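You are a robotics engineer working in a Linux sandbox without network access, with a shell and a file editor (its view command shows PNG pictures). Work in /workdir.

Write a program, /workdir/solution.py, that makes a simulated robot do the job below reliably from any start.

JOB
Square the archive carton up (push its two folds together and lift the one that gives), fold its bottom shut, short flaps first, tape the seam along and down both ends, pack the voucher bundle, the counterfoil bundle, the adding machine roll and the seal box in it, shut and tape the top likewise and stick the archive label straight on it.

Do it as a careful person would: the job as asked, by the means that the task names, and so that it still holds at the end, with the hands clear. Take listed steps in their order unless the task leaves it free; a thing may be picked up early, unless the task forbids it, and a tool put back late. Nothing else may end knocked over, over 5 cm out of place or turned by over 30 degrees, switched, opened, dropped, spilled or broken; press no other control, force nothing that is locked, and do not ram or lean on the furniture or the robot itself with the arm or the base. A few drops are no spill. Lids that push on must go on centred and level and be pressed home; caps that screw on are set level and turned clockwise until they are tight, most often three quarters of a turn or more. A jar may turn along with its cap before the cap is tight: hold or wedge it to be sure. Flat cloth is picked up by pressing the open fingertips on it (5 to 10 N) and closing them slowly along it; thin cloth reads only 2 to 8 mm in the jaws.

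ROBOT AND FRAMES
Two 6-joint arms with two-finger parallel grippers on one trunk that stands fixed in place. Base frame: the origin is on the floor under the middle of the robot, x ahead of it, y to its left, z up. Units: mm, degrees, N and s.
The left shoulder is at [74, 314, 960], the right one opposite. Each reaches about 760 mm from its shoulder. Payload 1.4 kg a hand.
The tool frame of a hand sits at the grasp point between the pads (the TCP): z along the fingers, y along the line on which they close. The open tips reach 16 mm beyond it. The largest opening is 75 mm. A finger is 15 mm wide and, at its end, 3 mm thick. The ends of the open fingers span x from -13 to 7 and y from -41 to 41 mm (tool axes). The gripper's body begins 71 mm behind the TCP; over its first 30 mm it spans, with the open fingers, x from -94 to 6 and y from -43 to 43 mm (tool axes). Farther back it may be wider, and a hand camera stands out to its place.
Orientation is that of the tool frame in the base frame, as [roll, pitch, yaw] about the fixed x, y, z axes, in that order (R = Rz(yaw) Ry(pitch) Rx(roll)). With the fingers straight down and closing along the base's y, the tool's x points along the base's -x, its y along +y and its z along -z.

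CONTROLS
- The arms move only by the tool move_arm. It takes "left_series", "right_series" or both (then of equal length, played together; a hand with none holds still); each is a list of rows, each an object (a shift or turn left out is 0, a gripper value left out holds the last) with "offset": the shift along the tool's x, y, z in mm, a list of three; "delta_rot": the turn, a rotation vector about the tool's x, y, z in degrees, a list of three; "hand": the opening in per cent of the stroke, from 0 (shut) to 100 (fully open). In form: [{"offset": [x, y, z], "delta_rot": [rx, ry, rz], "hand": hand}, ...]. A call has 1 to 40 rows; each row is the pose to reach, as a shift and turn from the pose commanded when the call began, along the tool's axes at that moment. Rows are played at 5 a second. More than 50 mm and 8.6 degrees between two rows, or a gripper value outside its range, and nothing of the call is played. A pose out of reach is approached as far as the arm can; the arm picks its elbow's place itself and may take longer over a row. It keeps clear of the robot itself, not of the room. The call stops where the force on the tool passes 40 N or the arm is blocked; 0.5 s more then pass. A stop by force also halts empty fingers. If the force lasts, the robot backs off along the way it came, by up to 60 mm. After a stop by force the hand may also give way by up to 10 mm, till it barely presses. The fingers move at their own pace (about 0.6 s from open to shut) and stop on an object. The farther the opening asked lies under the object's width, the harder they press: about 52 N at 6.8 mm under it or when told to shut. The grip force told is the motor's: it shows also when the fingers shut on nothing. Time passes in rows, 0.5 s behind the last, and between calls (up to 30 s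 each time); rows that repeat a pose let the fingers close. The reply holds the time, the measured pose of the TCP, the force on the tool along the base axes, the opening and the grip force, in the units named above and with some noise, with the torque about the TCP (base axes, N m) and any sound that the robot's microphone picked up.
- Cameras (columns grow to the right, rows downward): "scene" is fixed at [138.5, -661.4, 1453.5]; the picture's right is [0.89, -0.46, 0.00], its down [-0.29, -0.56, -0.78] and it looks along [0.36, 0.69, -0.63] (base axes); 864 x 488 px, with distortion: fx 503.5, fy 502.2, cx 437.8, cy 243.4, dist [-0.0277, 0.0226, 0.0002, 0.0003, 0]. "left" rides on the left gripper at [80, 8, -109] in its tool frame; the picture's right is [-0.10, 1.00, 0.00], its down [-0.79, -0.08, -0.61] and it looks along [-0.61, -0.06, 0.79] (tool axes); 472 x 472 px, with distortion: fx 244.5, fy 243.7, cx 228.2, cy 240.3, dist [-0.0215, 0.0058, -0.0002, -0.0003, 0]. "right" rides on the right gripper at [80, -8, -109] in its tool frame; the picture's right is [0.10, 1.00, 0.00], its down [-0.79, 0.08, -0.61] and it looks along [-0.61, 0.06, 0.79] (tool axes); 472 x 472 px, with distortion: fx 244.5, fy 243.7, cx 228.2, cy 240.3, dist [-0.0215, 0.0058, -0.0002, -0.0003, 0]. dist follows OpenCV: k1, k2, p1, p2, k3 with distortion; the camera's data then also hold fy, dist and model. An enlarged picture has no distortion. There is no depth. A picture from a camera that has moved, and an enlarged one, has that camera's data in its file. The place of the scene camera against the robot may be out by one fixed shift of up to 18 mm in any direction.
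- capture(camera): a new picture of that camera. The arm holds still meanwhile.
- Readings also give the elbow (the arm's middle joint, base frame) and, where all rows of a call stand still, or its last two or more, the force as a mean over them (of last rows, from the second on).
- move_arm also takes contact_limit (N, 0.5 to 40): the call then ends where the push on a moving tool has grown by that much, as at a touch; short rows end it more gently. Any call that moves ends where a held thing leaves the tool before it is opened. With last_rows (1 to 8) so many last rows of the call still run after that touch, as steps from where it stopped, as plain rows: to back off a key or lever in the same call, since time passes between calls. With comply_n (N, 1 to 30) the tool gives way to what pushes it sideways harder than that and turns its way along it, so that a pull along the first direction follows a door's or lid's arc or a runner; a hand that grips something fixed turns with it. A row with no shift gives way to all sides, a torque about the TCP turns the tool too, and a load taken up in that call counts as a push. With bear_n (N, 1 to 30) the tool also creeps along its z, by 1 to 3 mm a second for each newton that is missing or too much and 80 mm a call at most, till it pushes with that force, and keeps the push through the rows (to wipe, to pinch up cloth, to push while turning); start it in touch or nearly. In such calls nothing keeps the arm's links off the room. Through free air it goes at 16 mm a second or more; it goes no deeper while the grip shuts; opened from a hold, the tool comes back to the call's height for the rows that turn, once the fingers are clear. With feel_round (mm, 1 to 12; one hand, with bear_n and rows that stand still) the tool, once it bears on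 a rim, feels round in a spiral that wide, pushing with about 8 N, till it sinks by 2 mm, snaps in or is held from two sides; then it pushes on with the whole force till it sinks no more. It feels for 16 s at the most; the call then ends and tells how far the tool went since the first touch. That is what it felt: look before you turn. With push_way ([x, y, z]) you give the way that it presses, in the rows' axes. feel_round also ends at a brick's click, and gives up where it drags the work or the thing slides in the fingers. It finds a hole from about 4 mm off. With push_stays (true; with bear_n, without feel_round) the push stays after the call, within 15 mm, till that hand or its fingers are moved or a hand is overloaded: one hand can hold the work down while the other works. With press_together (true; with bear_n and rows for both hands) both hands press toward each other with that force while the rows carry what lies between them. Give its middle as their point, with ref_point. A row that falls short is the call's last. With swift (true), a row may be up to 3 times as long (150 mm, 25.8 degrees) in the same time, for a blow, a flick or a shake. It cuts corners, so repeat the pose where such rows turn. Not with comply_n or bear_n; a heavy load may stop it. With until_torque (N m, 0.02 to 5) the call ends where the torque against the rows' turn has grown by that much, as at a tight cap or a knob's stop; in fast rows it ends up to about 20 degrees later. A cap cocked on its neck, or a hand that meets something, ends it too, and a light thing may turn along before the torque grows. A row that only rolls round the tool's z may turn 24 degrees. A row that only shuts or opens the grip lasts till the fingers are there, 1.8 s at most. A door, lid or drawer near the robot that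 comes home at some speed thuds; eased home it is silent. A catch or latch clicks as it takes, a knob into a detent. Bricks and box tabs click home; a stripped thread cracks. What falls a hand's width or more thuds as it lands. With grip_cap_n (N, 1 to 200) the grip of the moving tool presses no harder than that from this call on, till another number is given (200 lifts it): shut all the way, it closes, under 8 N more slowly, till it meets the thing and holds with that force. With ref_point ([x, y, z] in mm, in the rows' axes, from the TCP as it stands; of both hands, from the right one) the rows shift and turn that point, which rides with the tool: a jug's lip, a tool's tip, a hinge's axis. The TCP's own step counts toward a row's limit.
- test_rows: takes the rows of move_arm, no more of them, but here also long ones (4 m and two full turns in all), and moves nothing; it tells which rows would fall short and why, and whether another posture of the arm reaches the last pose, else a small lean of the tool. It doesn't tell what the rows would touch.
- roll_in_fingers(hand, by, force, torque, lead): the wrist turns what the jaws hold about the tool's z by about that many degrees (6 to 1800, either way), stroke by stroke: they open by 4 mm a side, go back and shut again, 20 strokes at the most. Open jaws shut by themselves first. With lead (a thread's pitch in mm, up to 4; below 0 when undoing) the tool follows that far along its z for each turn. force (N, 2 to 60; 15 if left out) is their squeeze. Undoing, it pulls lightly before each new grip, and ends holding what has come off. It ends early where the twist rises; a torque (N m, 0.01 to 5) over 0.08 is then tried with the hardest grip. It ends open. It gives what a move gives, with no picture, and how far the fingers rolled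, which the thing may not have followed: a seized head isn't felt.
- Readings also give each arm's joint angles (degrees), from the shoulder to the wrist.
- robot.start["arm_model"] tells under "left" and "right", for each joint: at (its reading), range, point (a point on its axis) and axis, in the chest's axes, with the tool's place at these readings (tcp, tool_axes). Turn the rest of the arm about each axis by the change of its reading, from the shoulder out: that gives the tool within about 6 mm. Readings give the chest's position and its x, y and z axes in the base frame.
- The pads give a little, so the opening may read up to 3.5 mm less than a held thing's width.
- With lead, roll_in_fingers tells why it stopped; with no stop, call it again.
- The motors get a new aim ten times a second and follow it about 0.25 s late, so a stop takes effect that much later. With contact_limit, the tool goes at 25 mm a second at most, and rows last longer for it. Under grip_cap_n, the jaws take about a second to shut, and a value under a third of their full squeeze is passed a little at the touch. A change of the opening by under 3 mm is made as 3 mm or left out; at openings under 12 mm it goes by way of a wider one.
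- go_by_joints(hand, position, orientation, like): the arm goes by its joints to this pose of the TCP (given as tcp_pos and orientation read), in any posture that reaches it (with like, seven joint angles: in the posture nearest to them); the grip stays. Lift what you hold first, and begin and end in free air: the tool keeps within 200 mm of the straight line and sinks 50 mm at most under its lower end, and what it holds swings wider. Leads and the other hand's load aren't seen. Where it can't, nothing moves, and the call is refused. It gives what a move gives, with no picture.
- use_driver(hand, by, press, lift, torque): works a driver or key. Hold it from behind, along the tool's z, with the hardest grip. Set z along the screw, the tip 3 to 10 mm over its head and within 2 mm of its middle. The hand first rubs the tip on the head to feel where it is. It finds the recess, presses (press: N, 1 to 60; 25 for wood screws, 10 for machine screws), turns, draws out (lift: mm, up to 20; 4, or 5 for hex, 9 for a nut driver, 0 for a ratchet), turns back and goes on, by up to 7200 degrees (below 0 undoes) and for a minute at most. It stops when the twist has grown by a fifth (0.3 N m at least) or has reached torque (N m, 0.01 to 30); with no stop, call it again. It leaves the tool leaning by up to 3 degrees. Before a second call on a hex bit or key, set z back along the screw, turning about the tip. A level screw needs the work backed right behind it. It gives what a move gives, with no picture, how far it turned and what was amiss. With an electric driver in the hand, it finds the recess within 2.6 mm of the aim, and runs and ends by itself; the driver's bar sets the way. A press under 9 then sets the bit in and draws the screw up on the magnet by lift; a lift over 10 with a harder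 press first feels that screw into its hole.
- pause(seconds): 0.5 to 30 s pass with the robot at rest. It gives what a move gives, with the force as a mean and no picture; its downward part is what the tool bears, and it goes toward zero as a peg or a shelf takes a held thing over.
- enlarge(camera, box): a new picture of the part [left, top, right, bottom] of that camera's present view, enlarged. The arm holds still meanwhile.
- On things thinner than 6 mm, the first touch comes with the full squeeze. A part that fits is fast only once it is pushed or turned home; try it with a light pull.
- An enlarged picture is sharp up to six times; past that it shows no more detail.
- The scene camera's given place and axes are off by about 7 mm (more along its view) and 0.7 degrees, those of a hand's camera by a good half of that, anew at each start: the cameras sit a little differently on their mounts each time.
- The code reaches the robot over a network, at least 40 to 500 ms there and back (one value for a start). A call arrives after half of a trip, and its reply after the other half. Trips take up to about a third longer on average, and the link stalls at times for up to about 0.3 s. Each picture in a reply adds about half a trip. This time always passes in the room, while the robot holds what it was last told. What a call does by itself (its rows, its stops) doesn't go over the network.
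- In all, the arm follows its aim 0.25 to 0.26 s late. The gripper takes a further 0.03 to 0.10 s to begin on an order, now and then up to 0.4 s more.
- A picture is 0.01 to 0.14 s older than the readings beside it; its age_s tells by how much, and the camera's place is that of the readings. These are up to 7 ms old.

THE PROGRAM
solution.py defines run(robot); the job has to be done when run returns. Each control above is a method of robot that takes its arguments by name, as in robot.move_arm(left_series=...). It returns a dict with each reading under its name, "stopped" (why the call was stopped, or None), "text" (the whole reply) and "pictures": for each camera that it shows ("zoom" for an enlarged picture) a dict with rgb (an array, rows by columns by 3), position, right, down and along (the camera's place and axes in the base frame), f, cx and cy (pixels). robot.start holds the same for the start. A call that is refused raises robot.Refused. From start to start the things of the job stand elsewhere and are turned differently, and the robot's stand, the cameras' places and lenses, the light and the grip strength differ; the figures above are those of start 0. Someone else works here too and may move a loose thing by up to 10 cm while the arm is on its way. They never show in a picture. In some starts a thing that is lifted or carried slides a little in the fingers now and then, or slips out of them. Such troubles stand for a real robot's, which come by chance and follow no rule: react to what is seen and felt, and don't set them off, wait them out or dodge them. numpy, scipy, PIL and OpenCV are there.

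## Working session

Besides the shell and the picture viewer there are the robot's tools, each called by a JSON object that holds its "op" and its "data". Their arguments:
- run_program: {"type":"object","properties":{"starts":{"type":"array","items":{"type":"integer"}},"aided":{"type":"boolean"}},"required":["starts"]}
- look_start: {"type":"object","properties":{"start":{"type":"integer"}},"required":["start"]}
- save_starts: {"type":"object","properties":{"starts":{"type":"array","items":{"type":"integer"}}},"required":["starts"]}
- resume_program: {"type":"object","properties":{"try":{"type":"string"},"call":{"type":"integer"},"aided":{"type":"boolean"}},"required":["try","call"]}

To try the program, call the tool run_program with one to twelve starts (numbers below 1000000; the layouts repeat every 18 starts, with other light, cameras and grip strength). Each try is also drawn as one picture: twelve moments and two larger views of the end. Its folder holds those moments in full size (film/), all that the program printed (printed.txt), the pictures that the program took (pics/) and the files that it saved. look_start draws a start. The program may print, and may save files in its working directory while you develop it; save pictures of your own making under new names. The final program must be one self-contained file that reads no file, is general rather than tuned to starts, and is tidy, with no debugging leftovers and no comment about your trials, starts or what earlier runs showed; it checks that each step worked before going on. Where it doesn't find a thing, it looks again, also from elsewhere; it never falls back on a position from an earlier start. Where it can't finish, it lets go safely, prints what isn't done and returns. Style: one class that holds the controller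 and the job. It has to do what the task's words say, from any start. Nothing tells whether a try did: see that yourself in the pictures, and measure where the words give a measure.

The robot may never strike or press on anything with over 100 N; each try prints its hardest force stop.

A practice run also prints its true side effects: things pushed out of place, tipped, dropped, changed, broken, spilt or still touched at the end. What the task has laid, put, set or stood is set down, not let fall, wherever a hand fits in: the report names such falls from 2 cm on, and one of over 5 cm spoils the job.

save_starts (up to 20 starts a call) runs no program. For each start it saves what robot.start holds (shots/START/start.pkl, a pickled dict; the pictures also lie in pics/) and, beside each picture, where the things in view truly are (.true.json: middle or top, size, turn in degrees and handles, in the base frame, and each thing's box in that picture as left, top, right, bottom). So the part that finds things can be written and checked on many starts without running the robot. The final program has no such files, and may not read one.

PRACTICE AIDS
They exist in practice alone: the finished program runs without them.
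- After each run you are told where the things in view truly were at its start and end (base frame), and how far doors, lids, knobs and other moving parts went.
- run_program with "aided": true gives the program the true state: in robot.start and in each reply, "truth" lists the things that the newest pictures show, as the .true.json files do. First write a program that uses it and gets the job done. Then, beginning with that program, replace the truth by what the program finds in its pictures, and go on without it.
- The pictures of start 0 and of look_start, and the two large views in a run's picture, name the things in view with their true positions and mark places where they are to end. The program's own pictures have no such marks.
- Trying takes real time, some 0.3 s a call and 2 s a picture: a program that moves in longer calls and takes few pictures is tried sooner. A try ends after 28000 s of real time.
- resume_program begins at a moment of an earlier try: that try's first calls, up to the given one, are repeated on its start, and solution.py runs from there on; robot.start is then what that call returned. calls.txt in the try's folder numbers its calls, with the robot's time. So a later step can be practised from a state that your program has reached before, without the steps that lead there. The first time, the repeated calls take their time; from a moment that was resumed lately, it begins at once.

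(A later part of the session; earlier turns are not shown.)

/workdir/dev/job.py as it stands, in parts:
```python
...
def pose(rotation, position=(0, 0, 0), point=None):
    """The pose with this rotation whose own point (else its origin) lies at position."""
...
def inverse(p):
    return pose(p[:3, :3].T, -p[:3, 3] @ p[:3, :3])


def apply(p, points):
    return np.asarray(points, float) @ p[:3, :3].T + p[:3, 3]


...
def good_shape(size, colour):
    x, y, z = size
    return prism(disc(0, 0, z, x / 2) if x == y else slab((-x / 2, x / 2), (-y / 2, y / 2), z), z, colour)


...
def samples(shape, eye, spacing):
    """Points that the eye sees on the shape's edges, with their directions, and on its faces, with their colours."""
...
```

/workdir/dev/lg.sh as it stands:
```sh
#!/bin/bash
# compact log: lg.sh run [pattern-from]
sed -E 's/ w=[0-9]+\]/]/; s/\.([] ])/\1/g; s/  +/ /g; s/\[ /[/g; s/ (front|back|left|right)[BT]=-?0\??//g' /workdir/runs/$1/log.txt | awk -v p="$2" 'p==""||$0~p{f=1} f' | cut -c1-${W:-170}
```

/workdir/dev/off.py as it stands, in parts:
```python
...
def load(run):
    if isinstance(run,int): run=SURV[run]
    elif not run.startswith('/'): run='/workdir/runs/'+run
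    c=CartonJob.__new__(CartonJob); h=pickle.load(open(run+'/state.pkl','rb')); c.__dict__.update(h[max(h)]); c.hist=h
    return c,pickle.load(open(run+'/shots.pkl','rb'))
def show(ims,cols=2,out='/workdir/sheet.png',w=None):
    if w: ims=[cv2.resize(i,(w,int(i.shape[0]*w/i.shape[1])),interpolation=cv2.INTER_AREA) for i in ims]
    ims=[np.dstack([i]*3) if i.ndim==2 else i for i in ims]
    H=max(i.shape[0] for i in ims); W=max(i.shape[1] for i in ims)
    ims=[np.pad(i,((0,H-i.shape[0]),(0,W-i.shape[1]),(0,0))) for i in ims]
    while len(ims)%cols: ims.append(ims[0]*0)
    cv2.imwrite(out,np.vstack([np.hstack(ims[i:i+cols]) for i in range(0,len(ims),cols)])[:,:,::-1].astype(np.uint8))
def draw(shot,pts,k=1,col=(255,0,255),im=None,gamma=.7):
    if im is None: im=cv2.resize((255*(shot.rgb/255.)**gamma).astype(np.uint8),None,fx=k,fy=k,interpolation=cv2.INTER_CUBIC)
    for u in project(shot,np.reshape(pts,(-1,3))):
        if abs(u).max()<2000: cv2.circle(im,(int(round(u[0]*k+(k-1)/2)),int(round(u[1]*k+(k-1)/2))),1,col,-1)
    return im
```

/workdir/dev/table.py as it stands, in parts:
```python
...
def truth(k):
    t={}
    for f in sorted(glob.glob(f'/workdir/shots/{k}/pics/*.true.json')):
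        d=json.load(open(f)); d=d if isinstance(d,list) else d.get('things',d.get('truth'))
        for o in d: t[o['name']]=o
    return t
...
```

{"op": "run_program", "data": {"starts": [0,1,3,5,8,13], "aided": true}}

```text
start 0: the program ran to its end; ended at 453 s after 224 calls; force stops 0; side effects: counterfoils is still touched; picture: runs/083_start0/film.png
truly, at the start (base frame, mm): archive carton middle [497.0, 48.0, 752.0], turned -114.0 degrees; voucher bundle middle [446.0, 282.0, 776.0], turned -93.0 degrees; archive carton inside top [461.0, 65.0, 828.0], turned -114.0 degrees; counterfoil bundle middle [643.0, 273.0, 774.0], turned -93.0 degrees; adding machine roll middle [546.0, 322.0, 781.0], turned -93.0 degrees; seal box middle [542.0, 234.0, 777.0], turned -93.0 degrees; archive label middle [403.0, -369.0, 837.0], turned -90.0 degrees; archive carton back bottom flap middle [359.0, -53.0, 761.0], turned to 0.0 degrees (shut 90.0, open 0.0); archive carton right bottom flap middle [348.0, -87.0, 754.0], turned to -0.0 degrees (shut 90.0, open 0.0); archive carton back wall middle [435.0, -88.0, 761.0], turned to 178.0 degrees (shut 90.0, open 0.0); archive carton right wall middle [421.0, -120.0, 754.0], turned to 2.0 degrees (shut 90.0, open 0.0); archive carton front bottom flap middle [421.0, 83.0, 752.0], turned to 0.0 degrees (shut 90.0, open 0.0); archive carton left bottom flap middle [439.0, 113.0, 758.0], turned to 0.0 degrees (shut 90.0, open 0.0); archive carton right top flap middle [493.0, -153.0, 754.0], turned to -0.0 degrees (shut 90.0, open 0.0); archive carton back top flap middle [512.0, -123.0, 761.0], turned to 0.0 degrees (shut 90.0, open 0.0); archive carton left wall middle [512.0, 80.0, 758.0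], turned to 2.0 degrees (shut 90.0, open 0.0)
truly, at the end (base frame, mm): archive carton middle [504.0, -32.0, 797.0], turned -89.0 degrees; voucher bundle middle [461.0, -19.0, 771.0], turned -89.0 degrees; counterfoil bundle middle [645.0, 273.0, 774.0], turned -93.0 degrees; adding machine roll middle [546.0, 322.0, 781.0], turned -93.0 degrees; seal box middle [542.0, 234.0, 777.0], turned -93.0 degrees; archive label middle [403.0, -369.0, 837.0], turned -90.0 degrees; goods board middle [547.0, 278.0, 764.0], turned -93.0 degrees; index card middle [760.0, 320.0, 751.0], turned -87.0 degrees; label feeder middle [429.0, -369.0, 799.0], turned -90.0 degrees; rubber stamp middle [860.0, 330.0, 789.0], turned -85.0 degrees; tape board middle [485.0, -439.0, 764.0], turned -90.0 degrees; archive carton right top flap middle [429.0, -148.0, 877.0], turned to -0.0 degrees (shut 90.0, open 0.0); red tape gun middle [553.0, -442.0, 791.0], turned -90.0 degrees; archive carton left wall middle [426.0, 76.0, 797.0], turned to 87.4 degrees (shut 90.0, open 0.0); archive carton right wall middle [429.0, -148.0, 797.0], turned to 87.4 degrees (shut 90.0, open 0.0); archive carton left top flap middle [426.0, 76.0, 877.0], turned to -0.9 degrees (shut 90.0, open 0.0)
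truly, parts that move: archive carton back bottom flap turns from 90 (shut) to 0 (open) degrees: 0 at the start, -8.2 to 90.3 on the way, 90.3 at the end; archive carton right bottom flap turns from 90 (shut) to 0 (open) degrees: -0 at the start, -0 to 160.1 on the way, 89.9 at the end; archive carton back wall turns from 90 (shut) to 0 (open) degrees: 178 at the start, 46.2 to 178 on the way, 92.6 at the end; archive carton right wall turns from 90 (shut) to 0 (open) degrees: 2 at the start, 2 to 133.8 on the way, 87.4 at the end; archive carton front bottom flap turns from 90 (shut) to 0 (open) degrees: 0 at the start, 0 to 90.3 on the way, 90.2 at the end; archive carton left bottom flap turns from 90 (shut) to 0 (open) degrees: 0 at the start, 0 to 161.3 on the way, 90 at the end; archive carton right top flap turns from 90 (shut) to 0 (open) degrees: -0 at the start, -0 to -0 on the way, -0 at the end; archive carton back top flap turns from 90 (shut) to 0 (open) degrees: 0 at the start, 0 to 1.5 on the way, 1.3 at the end
FAIL in pack RuntimeError('the fingers missed the counterfoil bundle')

start 1: the program ran to its end; ended at 469 s after 253 calls; force stops 0; side effects: seal box is still touched; picture: runs/083_start1/film.png
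truly, at the start (base frame, mm): archive carton middle [472.0, -55.0, 752.0], turned -85.0 degrees; voucher bundle middle [394.0, 182.0, 776.0], turned -87.0 degrees; archive carton inside top [432.0, -59.0, 828.0], turned -85.0 degrees; counterfoil bundle middle [592.0, 191.0, 774.0], turned -87.0 degrees; adding machine roll middle [491.0, 230.0, 781.0], turned -87.0 degrees; seal box middle [495.0, 143.0, 777.0], turned -87.0 degrees; archive label middle [397.0, -451.0, 837.0], turned -86.0 degrees; archive carton back bottom flap middle [400.0, -212.0, 761.0], turned to 0.0 degrees (shut 90.0, open 0.0); archive carton front bottom flap middle [388.0, -62.0, 752.0], turned to 0.0 degrees (shut 90.0, open 0.0); archive carton left bottom flap middle [389.0, -27.0, 758.0], turned to 0.0 degrees (shut 90.0, open 0.0); archive carton right bottom flap middle [407.0, -246.0, 754.0], turned to -0.0 degrees (shut 90.0, open 0.0); archive carton back wall middle [484.0, -205.0, 761.0], turned to 178.0 degrees (shut 90.0, open 0.0); archive carton left wall middle [469.0, -20.0, 758.0], turned to 2.0 degrees (shut 90.0, open 0.0); archive carton right wall middle [486.0, -240.0, 754.0], turned to 2.0 degrees (shut 90.0, open 0.0); archive carton back top flap middle [567.0, -198.0, 761.0], turned to 0.0 degrees (shut 90.0, open 0.0); archive carton front top flap middle [555.0, -49.0, 752.0], turned to 0.0 degrees (shut 90.0, open 0.0)
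truly, at the end (base frame, mm): archive carton middle [520.0, -48.0, 797.0], turned -90.0 degrees; voucher bundle middle [476.0, -32.0, 771.0], turned -90.0 degrees; counterfoil bundle middle [419.0, -36.0, 768.0], turned 90.0 degrees; adding machine roll middle [477.0, -38.0, 804.0], turned -87.0 degrees; seal box middle [495.0, 143.0, 777.0], turned -87.0 degrees; archive label middle [397.0, -451.0, 837.0], turned -86.0 degrees; goods board middle [496.0, 187.0, 764.0], turned -87.0 degrees; archive carton left wall middle [444.0, 62.0, 797.0], turned to 87.4 degrees (shut 90.0, open 0.0); archive carton left top flap middle [444.0, 62.0, 877.0], turned to -1.3 degrees (shut 90.0, open 0.0); archive carton left bottom flap middle [445.0, 23.0, 756.0], turned to 89.9 degrees (shut 90.0, open 0.0); label feeder middle [423.0, -450.0, 799.0], turned -86.0 degrees; archive carton front top flap middle [519.0, -48.0, 881.0], turned to 0.5 degrees (shut 90.0, open 0.0); archive carton back bottom flap middle [404.0, -53.0, 752.0], turned to 90.3 degrees (shut 90.0, open 0.0); archive carton back wall middle [366.0, -53.0, 797.0], turned to 92.6 degrees (shut 90.0, open 0.0); archive carton right top flap middle [442.0, -162.0, 877.0], turned to -0.0 degrees (shut 90.0, open 0.0); archive carton back top flap middle [367.0, -53.0, 881.0], turned to 0.5 degrees (shut 90.0, open 0.0)
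truly, parts that move: archive carton back bottom flap turns from 90 (shut) to 0 (open) degrees: 0 at the start, -6.5 to 90.3 on the way, 90.3 at the end; archive carton front bottom flap turns from 90 (shut) to 0 (open) degrees: 0 at the start, -1.7 to 90.4 on the way, 90.3 at the end; archive carton left bottom flap turns from 90 (shut) to 0 (open) degrees: 0 at the start, 0 to 162.6 on the way, 89.9 at the end; archive carton right bottom flap turns from 90 (shut) to 0 (open) degrees: -0 at the start, -0 to 162 on the way, 89.9 at the end; archive carton back wall turns from 90 (shut) to 0 (open) degrees: 178 at the start, 45 to 178 on the way, 92.6 at the end; archive carton left wall turns from 90 (shut) to 0 (open) degrees: 2 at the start, 2 to 135 on the way, 87.4 at the end; archive carton right wall turns from 90 (shut) to 0 (open) degrees: 2 at the start, 2 to 135 on the way, 87.4 at the end; archive carton back top flap turns from 90 (shut) to 0 (open) degrees: 0 at the start, -0.3 to 2.2 on the way, 0.5 at the end
FAIL in pack RuntimeError('the fingers missed the seal box')

start 3: the program ran to its end; ended at 431 s after 235 calls; force stops 0; side effects: none; picture: runs/083_start3/film.png
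truly, at the start (base frame, mm): archive carton middle [383.0, 58.0, 752.0], turned -88.0 degrees; voucher bundle middle [343.0, 342.0, 776.0], turned -94.0 degrees; archive carton inside top [343.0, 57.0, 828.0], turned -88.0 degrees; counterfoil bundle middle [541.0, 328.0, 774.0], turned -94.0 degrees; adding machine roll middle [445.0, 379.0, 781.0], turned -94.0 degrees; seal box middle [439.0, 291.0, 777.0], turned -94.0 degrees; archive label middle [358.0, -317.0, 837.0], turned -90.0 degrees; label feeder middle [384.0, -317.0, 799.0], turned -90.0 degrees; tape board middle [440.0, -387.0, 764.0], turned -90.0 degrees; red tape gun middle [504.0, -388.0, 791.0], turned -90.0 degrees; archive carton right bottom flap middle [310.0, -130.0, 754.0], turned to -0.0 degrees (shut 90.0, open 0.0); archive carton right wall middle [390.0, -127.0, 754.0], turned to 2.0 degrees (shut 90.0, open 0.0); archive carton back bottom flap middle [305.0, -95.0, 761.0], turned to 0.0 degrees (shut 90.0, open 0.0); goods board middle [445.0, 335.0, 764.0], turned -94.0 degrees; archive carton back wall middle [389.0, -91.0, 761.0], turned to 178.0 degrees (shut 90.0, open 0.0); archive carton right top flap middle [470.0, -123.0, 754.0], turned to -0.0 degrees (shut 90.0, open 0.0)
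truly, at the end (base frame, mm): archive carton middle [520.0, -29.0, 797.0], turned -89.0 degrees; counterfoil bundle middle [541.0, 328.0, 774.0], turned -94.0 degrees; adding machine roll middle [445.0, 379.0, 781.0], turned -94.0 degrees; seal box middle [439.0, 291.0, 777.0], turned -94.0 degrees; archive label middle [358.0, -317.0, 837.0], turned -90.0 degrees; label feeder middle [384.0, -317.0, 799.0], turned -90.0 degrees; tape board middle [440.0, -387.0, 764.0], turned -90.0 degrees; red tape gun middle [514.0, -386.0, 795.0], turned -91.0 degrees; goods board middle [445.0, 335.0, 764.0], turned -94.0 degrees; archive carton right top flap middle [446.0, -146.0, 877.0], turned to -0.0 degrees (shut 90.0, open 0.0); archive carton right wall middle [446.0, -146.0, 797.0], turned to 87.4 degrees (shut 90.0, open 0.0); archive carton back top flap middle [367.0, -39.0, 881.0], turned to 1.2 degrees (shut 90.0, open 0.0); archive carton back wall middle [367.0, -39.0, 797.0], turned to 92.6 degrees (shut 90.0, open 0.0); index card middle [710.0, 370.0, 751.0], turned -87.0 degrees; archive carton front top flap middle [519.0, -29.0, 881.0], turned to 0.9 degrees (shut 90.0, open 0.0); archive carton back bottom flap middle [405.0, -39.0, 752.0], turned to 90.3 degrees (shut 90.0, open 0.0)
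truly, parts that move: archive carton right bottom flap turns from 90 (shut) to 0 (open) degrees: -0 at the start, -0 to 159.5 on the way, 90 at the end; archive carton right wall turns from 90 (shut) to 0 (open) degrees: 2 at the start, 2 to 90.8 on the way, 87.4 at the end; archive carton back bottom flap turns from 90 (shut) to 0 (open) degrees: 0 at the start, -8.1 to 90.3 on the way, 90.3 at the end; archive carton back wall turns from 90 (shut) to 0 (open) degrees: 178 at the start, 45 to 178 on the way, 92.6 at the end; archive carton right top flap turns from 90 (shut) to 0 (open) degrees: -0 at the start, -0 to -0 on the way, -0 at the end; archive carton left bottom flap turns from 90 (shut) to 0 (open) degrees: 0 at the start, 0 to 160.6 on the way, 90 at the end; archive carton left wall turns from 90 (shut) to 0 (open) degrees: 2 at the start, 2 to 135 on the way, 87.4 at the end; archive carton front bottom flap turns from 90 (shut) to 0 (open) degrees: 0 at the start, 0 to 90.3 on the way, 90.2 at the end
FAIL in pack RuntimeError('the counterfoil bundle is not to be seen')

start 5: the program ran to its end; ended at 757 s after 381 calls; force stops 0; side effects: none; picture: runs/083_start5/film.png
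truly, at the start (base frame, mm): archive carton middle [445.0, -49.0, 752.0], turned -86.0 degrees; voucher bundle middle [656.0, 263.0, 776.0], turned 100.0 degrees; archive carton inside top [405.0, -51.0, 828.0], turned -86.0 degrees; counterfoil bundle middle [460.0, 230.0, 774.0], turned 100.0 degrees; adding machine roll middle [565.0, 203.0, 781.0], turned 100.0 degrees; seal box middle [551.0, 290.0, 777.0], turned 100.0 degrees; archive label middle [402.0, -422.0, 837.0], turned -88.0 degrees; archive carton front bottom flap middle [361.0, -55.0, 752.0], turned to 0.0 degrees (shut 90.0, open 0.0); archive carton back bottom flap middle [372.0, -204.0, 761.0], turned to 0.0 degrees (shut 90.0, open 0.0); archive carton left bottom flap middle [362.0, -19.0, 758.0], turned to 0.0 degrees (shut 90.0, open 0.0); archive carton right bottom flap middle [378.0, -239.0, 754.0], turned to -0.0 degrees (shut 90.0, open 0.0); archive carton back wall middle [455.0, -198.0, 761.0], turned to 178.0 degrees (shut 90.0, open 0.0); archive carton left wall middle [442.0, -14.0, 758.0], turned to 2.0 degrees (shut 90.0, open 0.0); archive carton right wall middle [458.0, -233.0, 754.0], turned to 2.0 degrees (shut 90.0, open 0.0); archive carton front top flap middle [528.0, -43.0, 752.0], turned to 0.0 degrees (shut 90.0, open 0.0); archive carton back top flap middle [539.0, -192.0, 761.0], turned to 0.0 degrees (shut 90.0, open 0.0)
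truly, at the end (base frame, mm): archive carton middle [481.0, 43.0, 797.0], turned -33.0 degrees; archive label middle [446.0, -19.0, 845.0], turned -123.0 degrees; label feeder middle [428.0, -421.0, 799.0], turned -88.0 degrees; tape board middle [486.0, -489.0, 764.0], turned -88.0 degrees; red tape gun middle [561.0, -493.0, 795.0], turned -89.0 degrees; goods board middle [555.0, 246.0, 764.0], turned 100.0 degrees; archive carton back wall middle [402.0, -89.0, 797.0], turned to 92.6 degrees (shut 90.0, open 0.0); archive carton back top flap middle [423.0, -57.0, 843.0], turned to 90.2 degrees (shut 90.0, open 0.0); archive carton right top flap middle [502.0, -65.0, 839.0], turned to 90.0 degrees (shut 90.0, open 0.0); archive carton left wall middle [348.0, 38.0, 797.0], turned to 87.4 degrees (shut 90.0, open 0.0); archive carton left top flap middle [381.0, 19.0, 839.0], turned to 90.0 degrees (shut 90.0, open 0.0); archive carton right wall middle [535.0, -85.0, 797.0], turned to 87.4 degrees (shut 90.0, open 0.0); archive carton back bottom flap middle [423.0, -57.0, 752.0], turned to 90.0 degrees (shut 90.0, open 0.0); archive carton front top flap middle [460.0, 11.0, 843.0], turned to 90.3 degrees (shut 90.0, open 0.0)
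truly, parts that move: archive carton front bottom flap turns from 90 (shut) to 0 (open) degrees: 0 at the start, 0 to 90.4 on the way, 90 at the end; archive carton back bottom flap turns from 90 (shut) to 0 (open) degrees: 0 at the start, -7.1 to 90.3 on the way, 90 at the end; archive carton left bottom flap turns from 90 (shut) to 0 (open) degrees: 0 at the start, 0 to 161.2 on the way, 89.7 at the end; archive carton right bottom flap turns from 90 (shut) to 0 (open) degrees: -0 at the start, -0 to 158.3 on the way, 89.7 at the end; archive carton back wall turns from 90 (shut) to 0 (open) degrees: 178 at the start, 45 to 178 on the way, 92.6 at the end; archive carton left wall turns from 90 (shut) to 0 (open) degrees: 2 at the start, 2 to 135 on the way, 87.4 at the end; archive carton right wall turns from 90 (shut) to 0 (open) degrees: 2 at the start, 2 to 135 on the way, 87.4 at the end; archive carton front top flap turns from 90 (shut) to 0 (open) degrees: 0 at the start, -7.1 to 90.3 on the way, 90.3 at the end

start 8: the program ran to its end; ended at 716 s after 406 calls; force stops 0; side effects: none; picture: runs/083_start8/film.png
truly, at the start (base frame, mm): archive carton middle [485.0, -51.0, 752.0], turned -92.0 degrees; voucher bundle middle [398.0, 175.0, 776.0], turned -91.0 degrees; archive carton inside top [445.0, -50.0, 828.0], turned -92.0 degrees; counterfoil bundle middle [596.0, 170.0, 774.0], turned -91.0 degrees; adding machine roll middle [498.0, 216.0, 781.0], turned -91.0 degrees; seal box middle [496.0, 128.0, 777.0], turned -91.0 degrees; archive label middle [398.0, -497.0, 837.0], turned -87.0 degrees; archive carton back bottom flap middle [396.0, -199.0, 761.0], turned to 0.0 degrees (shut 90.0, open 0.0);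 archive carton front bottom flap middle [401.0, -49.0, 752.0], turned to 0.0 degrees (shut 90.0, open 0.0); archive carton left bottom flap middle [406.0, -14.0, 758.0], turned to 0.0 degrees (shut 90.0, open 0.0); archive carton back wall middle [480.0, -201.0, 761.0], turned to 178.0 degrees (shut 90.0, open 0.0); archive carton left wall middle [486.0, -16.0, 758.0], turned to 2.0 degrees (shut 90.0, open 0.0); archive carton back top flap middle [564.0, -204.0, 761.0], turned to 0.0 degrees (shut 90.0, open 0.0); archive carton front top flap middle [568.0, -54.0, 752.0], turned to 0.0 degrees (shut 90.0, open 0.0); archive carton left top flap middle [566.0, -19.0, 758.0], turned to 0.0 degrees (shut 90.0, open 0.0); stationery drawer middle [464.0, -100.0, 637.0], slid to 0.0 (shut 0.0, open 270.0)
truly, at the end (base frame, mm): archive carton middle [488.0, 9.0, 797.0], turned -34.0 degrees; archive label middle [457.0, -46.0, 845.0], turned -111.0 degrees; label feeder middle [424.0, -495.0, 799.0], turned -87.0 degrees; archive carton back wall middle [407.0, -121.0, 797.0], turned to 92.6 degrees (shut 90.0, open 0.0); tape board middle [484.0, -562.0, 764.0], turned -87.0 degrees; archive carton back top flap middle [428.0, -90.0, 843.0], turned to 90.3 degrees (shut 90.0, open 0.0); goods board middle [500.0, 172.0, 764.0], turned -91.0 degrees; archive carton right top flap middle [507.0, -99.0, 839.0], turned to 90.0 degrees (shut 90.0, open 0.0); red tape gun middle [553.0, -564.0, 791.0], turned -87.0 degrees; archive carton right wall middle [540.0, -119.0, 797.0], turned to 87.4 degrees (shut 90.0, open 0.0); archive carton back bottom flap middle [428.0, -90.0, 752.0], turned to 90.0 degrees (shut 90.0, open 0.0); archive carton left top flap middle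 [387.0, -13.0, 839.0], turned to 90.0 degrees (shut 90.0, open 0.0); archive carton front top flap middle [466.0, -22.0, 843.0], turned to 90.3 degrees (shut 90.0, open 0.0); archive carton left wall middle [355.0, 7.0, 797.0], turned to 87.4 degrees (shut 90.0, open 0.0); stationery drawer middle [464.0, -100.0, 637.0], slid to 0.0 (shut 0.0, open 270.0)
truly, parts that move: archive carton back bottom flap turns from 90 (shut) to 0 (open) degrees: 0 at the start, -6.2 to 90.3 on the way, 90 at the end; archive carton front bottom flap turns from 90 (shut) to 0 (open) degrees: 0 at the start, -2.6 to 90.4 on the way, 90 at the end; archive carton left bottom flap turns from 90 (shut) to 0 (open) degrees: 0 at the start, 0 to 163.5 on the way, 89.7 at the end; archive carton back wall turns from 90 (shut) to 0 (open) degrees: 178 at the start, 45 to 178 on the way, 92.6 at the end; archive carton left wall turns from 90 (shut) to 0 (open) degrees: 2 at the start, 2 to 135 on the way, 87.4 at the end; archive carton back top flap turns from 90 (shut) to 0 (open) degrees: 0 at the start, -0.4 to 90.3 on the way, 90.3 at the end; archive carton front top flap turns from 90 (shut) to 0 (open) degrees: 0 at the start, -6.3 to 90.3 on the way, 90.3 at the end; archive carton left top flap turns from 90 (shut) to 0 (open) degrees: 0 at the start, -1.5 to 109.1 on the way, 90 at the end

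start 13: the program ran to its end; ended at 778 s after 382 calls; force stops 0; side effects: archive label is still touched; picture: runs/083_start13/film.png
truly, at the start (base frame, mm): archive carton middle [393.0, -46.0, 752.0], turned -77.0 degrees; voucher bundle middle [373.0, 224.0, 776.0], turned -99.0 degrees; archive carton inside top [354.0, -55.0, 828.0], turned -77.0 degrees; counterfoil bundle middle [568.0, 192.0, 774.0], turned -99.0 degrees; adding machine roll middle [477.0, 251.0, 781.0], turned -99.0 degrees; seal box middle [463.0, 165.0, 777.0], turned -99.0 degrees; archive label middle [359.0, -476.0, 837.0], turned -92.0 degrees; archive carton back bottom flap middle [343.0, -211.0, 761.0], turned to 0.0 degrees (shut 90.0, open 0.0); archive carton front bottom flap middle [311.0, -65.0, 752.0], turned to 0.0 degrees (shut 90.0, open 0.0); archive carton left bottom flap middle [307.0, -30.0, 758.0], turned to 0.0 degrees (shut 90.0, open 0.0); archive carton back wall middle [425.0, -193.0, 761.0], turned to 178.0 degrees (shut 90.0, open 0.0); archive carton left wall middle [385.0, -12.0, 758.0], turned to 2.0 degrees (shut 90.0, open 0.0); archive carton back top flap middle [507.0, -175.0, 761.0], turned to 0.0 degrees (shut 90.0, open 0.0); archive carton front top flap middle [475.0, -28.0, 752.0], turned to 0.0 degrees (shut 90.0, open 0.0); archive carton left top flap middle [463.0, 5.0, 758.0], turned to 0.0 degrees (shut 90.0, open 0.0); stationery drawer middle [414.0, -100.0, 637.0], slid to 0.0 (shut 0.0, open 270.0)
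truly, at the end (base frame, mm): archive carton middle [485.0, 27.0, 797.0], turned -34.0 degrees; voucher bundle middle [450.0, -2.0, 771.0], turned -33.0 degrees; archive label middle [362.0, -383.0, 891.0], turned 163.0 degrees; label feeder middle [385.0, -477.0, 799.0], turned -92.0 degrees; tape board middle [439.0, -548.0, 764.0], turned -92.0 degrees; goods board middle [473.0, 207.0, 764.0], turned -99.0 degrees; red tape gun middle [512.0, -554.0, 795.0], turned -94.0 degrees; archive carton back wall middle [404.0, -104.0, 797.0], turned to 92.5 degrees (shut 90.0, open 0.0); archive carton back top flap middle [426.0, -73.0, 843.0], turned to 90.2 degrees (shut 90.0, open 0.0); archive carton right top flap middle [505.0, -81.0, 839.0], turned to 89.9 degrees (shut 90.0, open 0.0); archive carton right wall middle [537.0, -101.0, 797.0], turned to 87.5 degrees (shut 90.0, open 0.0); archive carton back bottom flap middle [426.0, -73.0, 752.0], turned to 90.0 degrees (shut 90.0, open 0.0); archive carton left wall middle [352.0, 23.0, 797.0], turned to 87.5 degrees (shut 90.0, open 0.0); archive carton left top flap middle [384.0, 3.0, 839.0], turned to 89.9 degrees (shut 90.0, open 0.0); archive carton front top flap middle [463.0, -5.0, 843.0], turned to 90.1 degrees (shut 90.0, open 0.0); stationery drawer middle [414.0, -100.0, 637.0], slid to 0.0 (shut 0.0, open 270.0)
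truly, parts that move: archive carton back bottom flap turns from 90 (shut) to 0 (open) degrees: 0 at the start, -6.3 to 90.4 on the way, 90 at the end; archive carton front bottom flap turns from 90 (shut) to 0 (open) degrees: 0 at the start, -2.2 to 90.4 on the way, 90 at the end; archive carton left bottom flap turns from 90 (shut) to 0 (open) degrees: 0 at the start, 0 to 162.8 on the way, 89.7 at the end; archive carton back wall turns from 90 (shut) to 0 (open) degrees: 178 at the start, 45 to 178 on the way, 92.5 at the end; archive carton left wall turns from 90 (shut) to 0 (open) degrees: 2 at the start, 2 to 135 on the way, 87.5 at the end; archive carton back top flap turns from 90 (shut) to 0 (open) degrees: 0 at the start, 0 to 90.3 on the way, 90.2 at the end; archive carton front top flap turns from 90 (shut) to 0 (open) degrees: 0 at the start, -5.8 to 90.2 on the way, 90.1 at the end; archive carton left top flap turns from 90 (shut) to 0 (open) degrees: 0 at the start, -1.3 to 100.8 on the way, 89.9 at the end
```

```bash
cd /workdir; for k in 0 1 3; do echo == $k; W=140 bash dev/lg.sh 083_start$k "MARK pack" | grep -vE '^\[[0-9]+ t=[0-9]+\] carton' | tail -17; done; for k in 5 8 13; do echo == $k; W=140 bash dev/lg.sh 083_start$k "MARK stick" | grep -vE '^\[[0-9]+ t=[0-9]+\] carton| l p' ; done
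```

```text
== 0
[217 t=437] pack_good:1217 l p[468 -26 786] lag[2 -1 1] F[-3 3 -0] o50
[219 t=440] pack_good:1220 l p[454 -24 944] lag[1 -2 2] F[0 0 -1] o59
[222 t=444] score 0.58 0 from guess [8 1.2]
[222 t=444] FOUND counterfoil bundle 0 [656.4 275.7 762 ] -92.5 err [13.4 2.7] 0.5 age 0
[223 t=448] pack_good:1209 l p[649 266 783] lag[6 -0 3] F[-1 -0 1] o59
[224 t=452] FAIL Traceback (most recent call last):
 File "/workdir/dev/wrap.py", line 65, in go
 s.mark(f.__name__); f(); done.append(f.__name__)
 ~^^
 File "/workdir/dev/job.py", line 1225, in pack
 self.pack_good(counterfoil, -25, 5, 10, -6, 0)
 ~~~~~~~~~~~~~~^^^^^^^^^^^^^^^^^^^^^^^^^^^^^^^^
 File "/workdir/dev/job.py", line 1211, in pack_good
 raise RuntimeError(f'the fingers missed the {name}')
RuntimeError: the fingers missed the counterfoil bundle

[224 t=452] MARK END
== 1
[245 t=454] score 0.28 0 from guess [1.4 1.6]
[248 t=459] score 0.27 0 from guess [1.1 0.8]
[251 t=463] score 0.31 0 from guess [1.3 3.2]
[251 t=463] FOUND seal box 0 [488.2 147.1 762 ] 8.3 err [-6.8 4.1] 5.3 age 0
[252 t=468] pack_good:1209 l p[489 149 807] lag[-1 -1 -18] F[3 -2 6] o0
[253 t=469] FAIL Traceback (most recent call last):
 File "/workdir/dev/wrap.py", line 65, in go
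 s.mark(f.__name__); f(); done.append(f.__name__)
 ~^^
 File "/workdir/dev/job.py", line 1227, in pack
 self.pack_good(seal, -25, 8, 0, -5, 24)
 ~~~~~~~~~~~~~~^^^^^^^^^^^^^^^^^^^^^^^^^
 File "/workdir/dev/job.py", line 1211, in pack_good
 raise RuntimeError(f'the fingers missed the {name}')
RuntimeError: the fingers missed the seal box

[253 t=469] MARK END
== 3
 s.mark(f.__name__); f(); done.append(f.__name__)
 ~^^
 File "/workdir/dev/job.py", line 1225, in pack
 self.pack_good(counterfoil, -25, 5, 10, -6, 0)
 ~~~~~~~~~~~~~~^^^^^^^^^^^^^^^^^^^^^^^^^^^^^^^^
 File "/workdir/dev/job.py", line 1208, in pack_good
 tool = self.hover(name, 'left', good_shape(*GOODS[name]), 90 * (length != width), grasp, opening)
 File "/workdir/dev/job.py", line 1184, in hover
 self.find(name, [shape], before, [hand], turn, [self.capture(hand)] + self.enlarge(before[:3, 3], 300))
 ~~~~~~~~~^^^^^^^^^^^^^^^^^^^^^^^^^^^^^^^^^^^^^^^^^^^^^^^^^^^^^^^^^^^^^^^^^^^^^^^^^^^^^^^^^^^^^^^^^^^^^^
 File "/workdir/dev/wrap.py", line 40, in find
 i=super().find(name,shapes,guess,*a,**k); p=s.places[name]
 File "/workdir/dev/job.py", line 905, in find
 raise RuntimeError(f'the {name} is not to be seen')
RuntimeError: the counterfoil bundle is not to be seen

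[235 t=430] MARK END
== 5
[354 t=698] MARK stick_label
[357 t=706] score 0.83 0 from guess [2.6 0.5]
[357 t=706] FOUND label 0 [398.4 -427.7 840 ] 1.1 err [-3.6 -5.7] -0.9 age 0
[358 t=710] stick_label:1343 r p[342 -431 844] lag[-1 2 -4] F[-0 0 0] o22
[359 t=712] stick_label:1345 r p[348 -430 867] lag[2 1 3] F[-2 0 -2] o22
[361 t=716] stick_label:1348 r p[356 -429 972] lag[-1 0 -1] F[-0 0 -0] o0
[363 t=725] stick_label:1350 r p[396 6 861] lag[-3 -0 -8] F[-0 -4 2] o0
[364 t=727] stick_label:1351 r p[396 6 860] lag[-2 -1 0] F[-1 -0 -0] o11
[365 t=729] stick_label:1352 r p[372 23 868] lag[-1 -2 -1] F[0 0 -0] o11
[366 t=731] stick_label:1353 r p[371 23 910] lag[-0 -2 4] F[0 1 0] o11
[380 t=751] score 0.66 0 from guess [3.8 0.5]
[380 t=751] FOUND label 0 [443 -24.2 846.6] 146.0 err [-3 -5.2] -1.0 age 0
[381 t=756] MARK END
== 8
[379 t=664] MARK stick_label
[382 t=671] score 0.83 0 from guess [4 0.9]
[382 t=671] FOUND label 0 [399.8 -492.5 840 ] 3.8 err [1.8 4.5] 0.8 age 0
[383 t=673] stick_label:1343 r p[345 -495 845] lag[-3 1 -4] F[1 1 1] o22
[384 t=675] stick_label:1345 r p[349 -495 866] lag[3 0 3] F[0 -0 -1] o22
[386 t=679] stick_label:1348 r p[357 -496 970] lag[-1 1 0] F[1 0 -0] o0
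[388 t=688] stick_label:1350 r p[404 -23 867] lag[-3 1 -14] F[2 3 2] o0
[389 t=689] stick_label:1351 r p[403 -22 863] lag[-3 -0 -3] F[2 2 0] o11
[390 t=692] stick_label:1352 r p[379 -8 864] lag[-2 1 2] F[1 2 -0] o11
[391 t=693] stick_label:1353 r p[378 -8 911] lag[-0 1 3] F[2 2 0] o11
[405 t=711] score 0.75 0 from guess [16.5 14.4]
[405 t=711] FOUND label 0 [457.4 -40.5 846.6] 161.2 err [0.4 5.5] 2.2 age 0
[406 t=716] MARK END
== 13
[355 t=718] MARK stick_label
[358 t=727] score 0.79 0 from guess [2 0.9]
[358 t=727] FOUND label 0 [360 -471.2 840 ] -1.6 err [1 4.8] 0.4 age 0
[359 t=730] stick_label:1343 r p[304 -468 846] lag[-1 -0 -5] F[-1 -1 1] o22
[360 t=733] stick_label:1345 r p[308 -468 866] lag[4 -0 4] F[0 0 -1] o22
[362 t=737] stick_label:1348 r p[315 -469 969] lag[2 0 1] F[0 -0 -1] o0
[364 t=746] stick_label:1350 r p[402 -9 868] lag[-7 3 -14] F[-1 -3 4] o0
[365 t=748] stick_label:1351 r p[400 -8 862] lag[-5 2 -2] F[0 -1 1] o11
[366 t=750] stick_label:1352 r p[375 7 864] lag[-4 2 2] F[2 3 1] o11
[367 t=752] stick_label:1353 r p[375 8 908] lag[-3 1 6] F[2 4 -1] o11
[381 t=772] score 0.38 0 from guess [171.9 30.2]
[381 t=772] FOUND label 0 [613.2 -20.1 846.6] 177.3 err [196.2 77.9] 23.3 age 0
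[382 t=778] MARK END
```

```bash
cd /workdir; cat >> dev/off.py <<'E'
def pics(run,pick,k=1,cols=3,w=472,shape=None,p=None):
    c,shots=load(run); S=[s for s in shots if pick(s)]
    ims=[]
    for s in S:
        pts=np.zeros((0,3))
        if shape is not None: pts=apply(p,samples(shape,apply(inverse(p),s.pose[:3,3]),6)[0][:,:3])
        im=draw(s,pts,k); cv2.putText(im,f'{s.camera} {s.n}',(5,20),0,.6,(255,255,0),1); ims.append(im)
    show(ims,cols,w=w); return c,S
E
W=140 bash dev/lg.sh 083_start3 "MARK pack" | grep -vE '^\[[0-9]+ t=[0-9]+\] carton' | head -16;  W=140 bash dev/lg.sh 083_start1 "FOUND adding" | grep -vE '^\[[0-9]+ t=[0-9]+\] carton' | grep -A3 -E "FOUND|score" | tail -14; cat > /tmp/v1.py <<'E'
import sys; sys.path.insert(0,'/workdir/dev')
from off import *
ims=[]
for run,name,ns in (('083_start3','counterfoil bundle',range(222,230)),('083_start1','seal box',range(240,249))):
    c,shots=load(run); p=c.places[name]; shape=good_shape(*GOODS[name])
    for s in [s for s in shots if s.n in ns][:4]:
        pts=apply(p,samples(shape,apply(inverse(p),s.pose[:3,3]),10)[0][:,:3]); im=draw(s,pts,1); cv2.putText(im,f'{s.camera} {s.n}',(5,20),0,.6,(255,255,0),1); ims.append(im)
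show(ims,4,w=472)
E
python /tmp/v1.py
```

```text
[208 t=378] MARK pack
[211 t=386] score 0.59 0 from guess [0.8 0.5]
[211 t=386] FOUND voucher bundle 0 [345.4 343.8 762 ] 86.3 err [2.4 1.8] 0.3 age 0
[212 t=389] pack_good:1209 l p[346 354 786] lag[-0 -0 1] F[0 -1 1] o66
[214 t=392] pack_good:1214 l p[346 354 847] lag[0 -0 5] F[-0 -1 -2] o50
[216 t=403] pack_good:1216 l p[471 -27 796] lag[1 0 0] F[2 -2 -0] o50
[217 t=404] pack_good:1217 l p[473 -26 787] lag[1 -0 -0] F[-1 2 -1] o50
[219 t=407] pack_good:1220 l p[459 -23 944] lag[0 -3 3] F[0 -0 0] o59
[223 t=416] score 0.32 0 from guess [141.6 13.3]
[223 t=416] FOUND counterfoil bundle 0 [461.8 445.4 762 ] 72.7 err [-79.2 117.4] -13.3 age 0
[226 t=419] score 0.24 0 from guess [0.4 0 ]
[229 t=425] score 0.24 0 from guess [26.6 1.2]
[232 t=427] score 0.24 0 from guess [9.4 0.6]
[235 t=430] score 0.26 0 from guess [26.2 1.8]
[235 t=430] FAIL Traceback (most recent call last):
 File "/workdir/dev/wrap.py", line 65, in go
--
[234 t=433] score 0.55 0 from guess [0.8 0 ]
[234 t=433] FOUND adding machine roll 0 [483.2 234.4 762 ] 0.0 err [-7.8 4.4] -3.0 age 0
[235 t=435] pack_good:1209 l p[484 233 799] lag[-1 1 -2] F[0 0 0] o69
[237 t=439] pack_good:1214 l p[482 235 858] lag[1 -0 4] F[-1 0 -1] o52
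[239 t=445] pack_good:1216 l p[466 -33 838] lag[1 2 -5] F[-2 2 -0] o52
--
[245 t=454] score 0.28 0 from guess [1.4 1.6]
[248 t=459] score 0.27 0 from guess [1.1 0.8]
[251 t=463] score 0.31 0 from guess [1.3 3.2]
[251 t=463] FOUND seal box 0 [488.2 147.1 762 ] 8.3 err [-6.8 4.1] 5.3 age 0
[252 t=468] pack_good:1209 l p[489 149 807] lag[-1 -1 -18] F[3 -2 6] o0
[253 t=469] FAIL Traceback (most recent call last):
 File "/workdir/dev/wrap.py", line 65, in go
```

View /workdir/sheet.png

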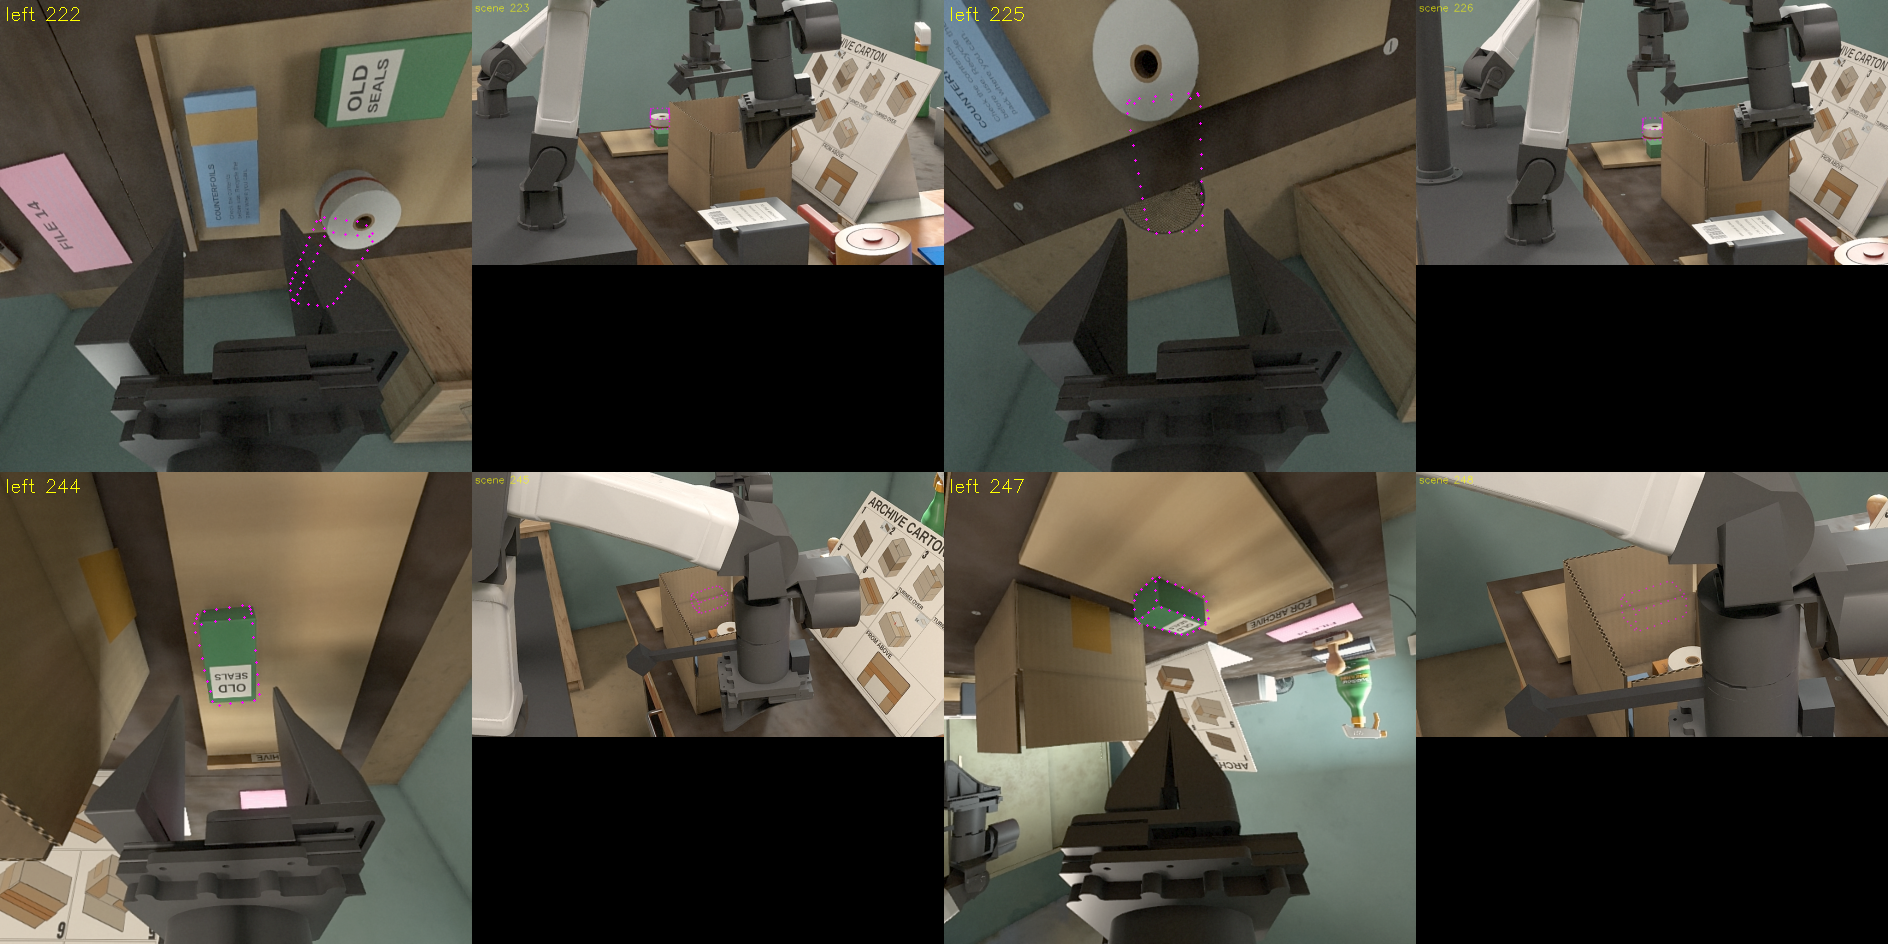

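```bash
cd /workdir; grep -h FOUND runs/083_start0/log.txt | cut -c1-110 | head -12; cat > /tmp/v1.py <<'E'
import sys; sys.path.insert(0,'/workdir/dev')
from off import *
ims=[]
c,shots=load('083_start0'); print(c.arms['left'].opening, c.truth['counterfoil bundle'],c.truth['goods board'])
p=c.places['counterfoil bundle']; shape=good_shape(*GOODS['counterfoil bundle'])
for s in shots[-2:]:
    pts=apply(p,samples(shape,apply(inverse(p),s.pose[:3,3]),10)[0][:,:3]); im=draw(s,pts,2); ims.append(im)
for r in ('083_start13','083_start8'):
    c,shots=load(r)
    for s in shots[-3:]:
        ims.append(draw(s,np.zeros((0,3)),1))
show(ims,4,w=472)
E
python /tmp/v1.py
```

```text
[30 t=48 w=111] FOUND label 0 [ 411.  -367.8  840. ] 0.7 err [8.  1.2] 0.7 age 0
[30 t=48 w=121] FOUND gun 0 [ 565.9 -447.5  791. ] -90.3 err [15.9 -7.5] -0.3 age 6
[30 t=48 w=139] FOUND voucher bundle 0 [454.9 284.  762. ] -92.6 err [8.9 2. ] 0.4 age 0
[30 t=48 w=165] FOUND counterfoil bundle 0 [650.1 270.9 762. ] -93.8 err [ 7.1 -2.1] -0.8 age 0
[30 t=48 w=190] FOUND adding machine roll 0 [556.7 324.1 762. ] 0.0 err [10.7  2.1] 3.0 age 0
[30 t=48 w=227] FOUND seal box 0 [552.3 234.9 762. ] -3.2 err [10.3  0.9] -0.2 age 0
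[30 t=48 w=236] FOUND carton 0 [504.8  47.8 750. ] -24.9 err [ 6.7 -0.3] -0.9 age 0
[34 t=83 w=259] FOUND carton 0 [504.7  50.4 750. ] -24.3 err [8.  1.7] -0.3 age 0
[46 t=103 w=281] FOUND carton 0 [475.6  19.7 750. ] -3.3 err [ 6.9 -1.1] -0.3 age 0
[69 t=151 w=335] FOUND carton 0 [477.2  48.9 827. ] -6.1 err [9.2 2.9] -0.1 age 0
[80 t=176 w=366] FOUND carton 0 [440.4 -30.7 871.3] 0.7 err [12.4  0.3] 0.7 age 0
[94 t=199 w=400] FOUND carton 0 [440.8 -30.7 871.3] 0.7 err [11.8  1.3] 0.7 age 0
0.0 {'name': 'counterfoil bundle', 'centre': [645.0, 273.0, 774.0], 'size': [96.0, 44.0, 24.0], 'yaw': -93.0, 'tilt': 0, 'foot_top_z': [762.0, 786.0], 'n': 224} {'name': 'goods board', 'centre': [547.0, 278.0, 764.0], 'size': [160.0, 280.0, 28.0], 'yaw': -93.0, 'tilt': 0, 'foot_top_z': [750.0, 778.0], 'n': 224}
```

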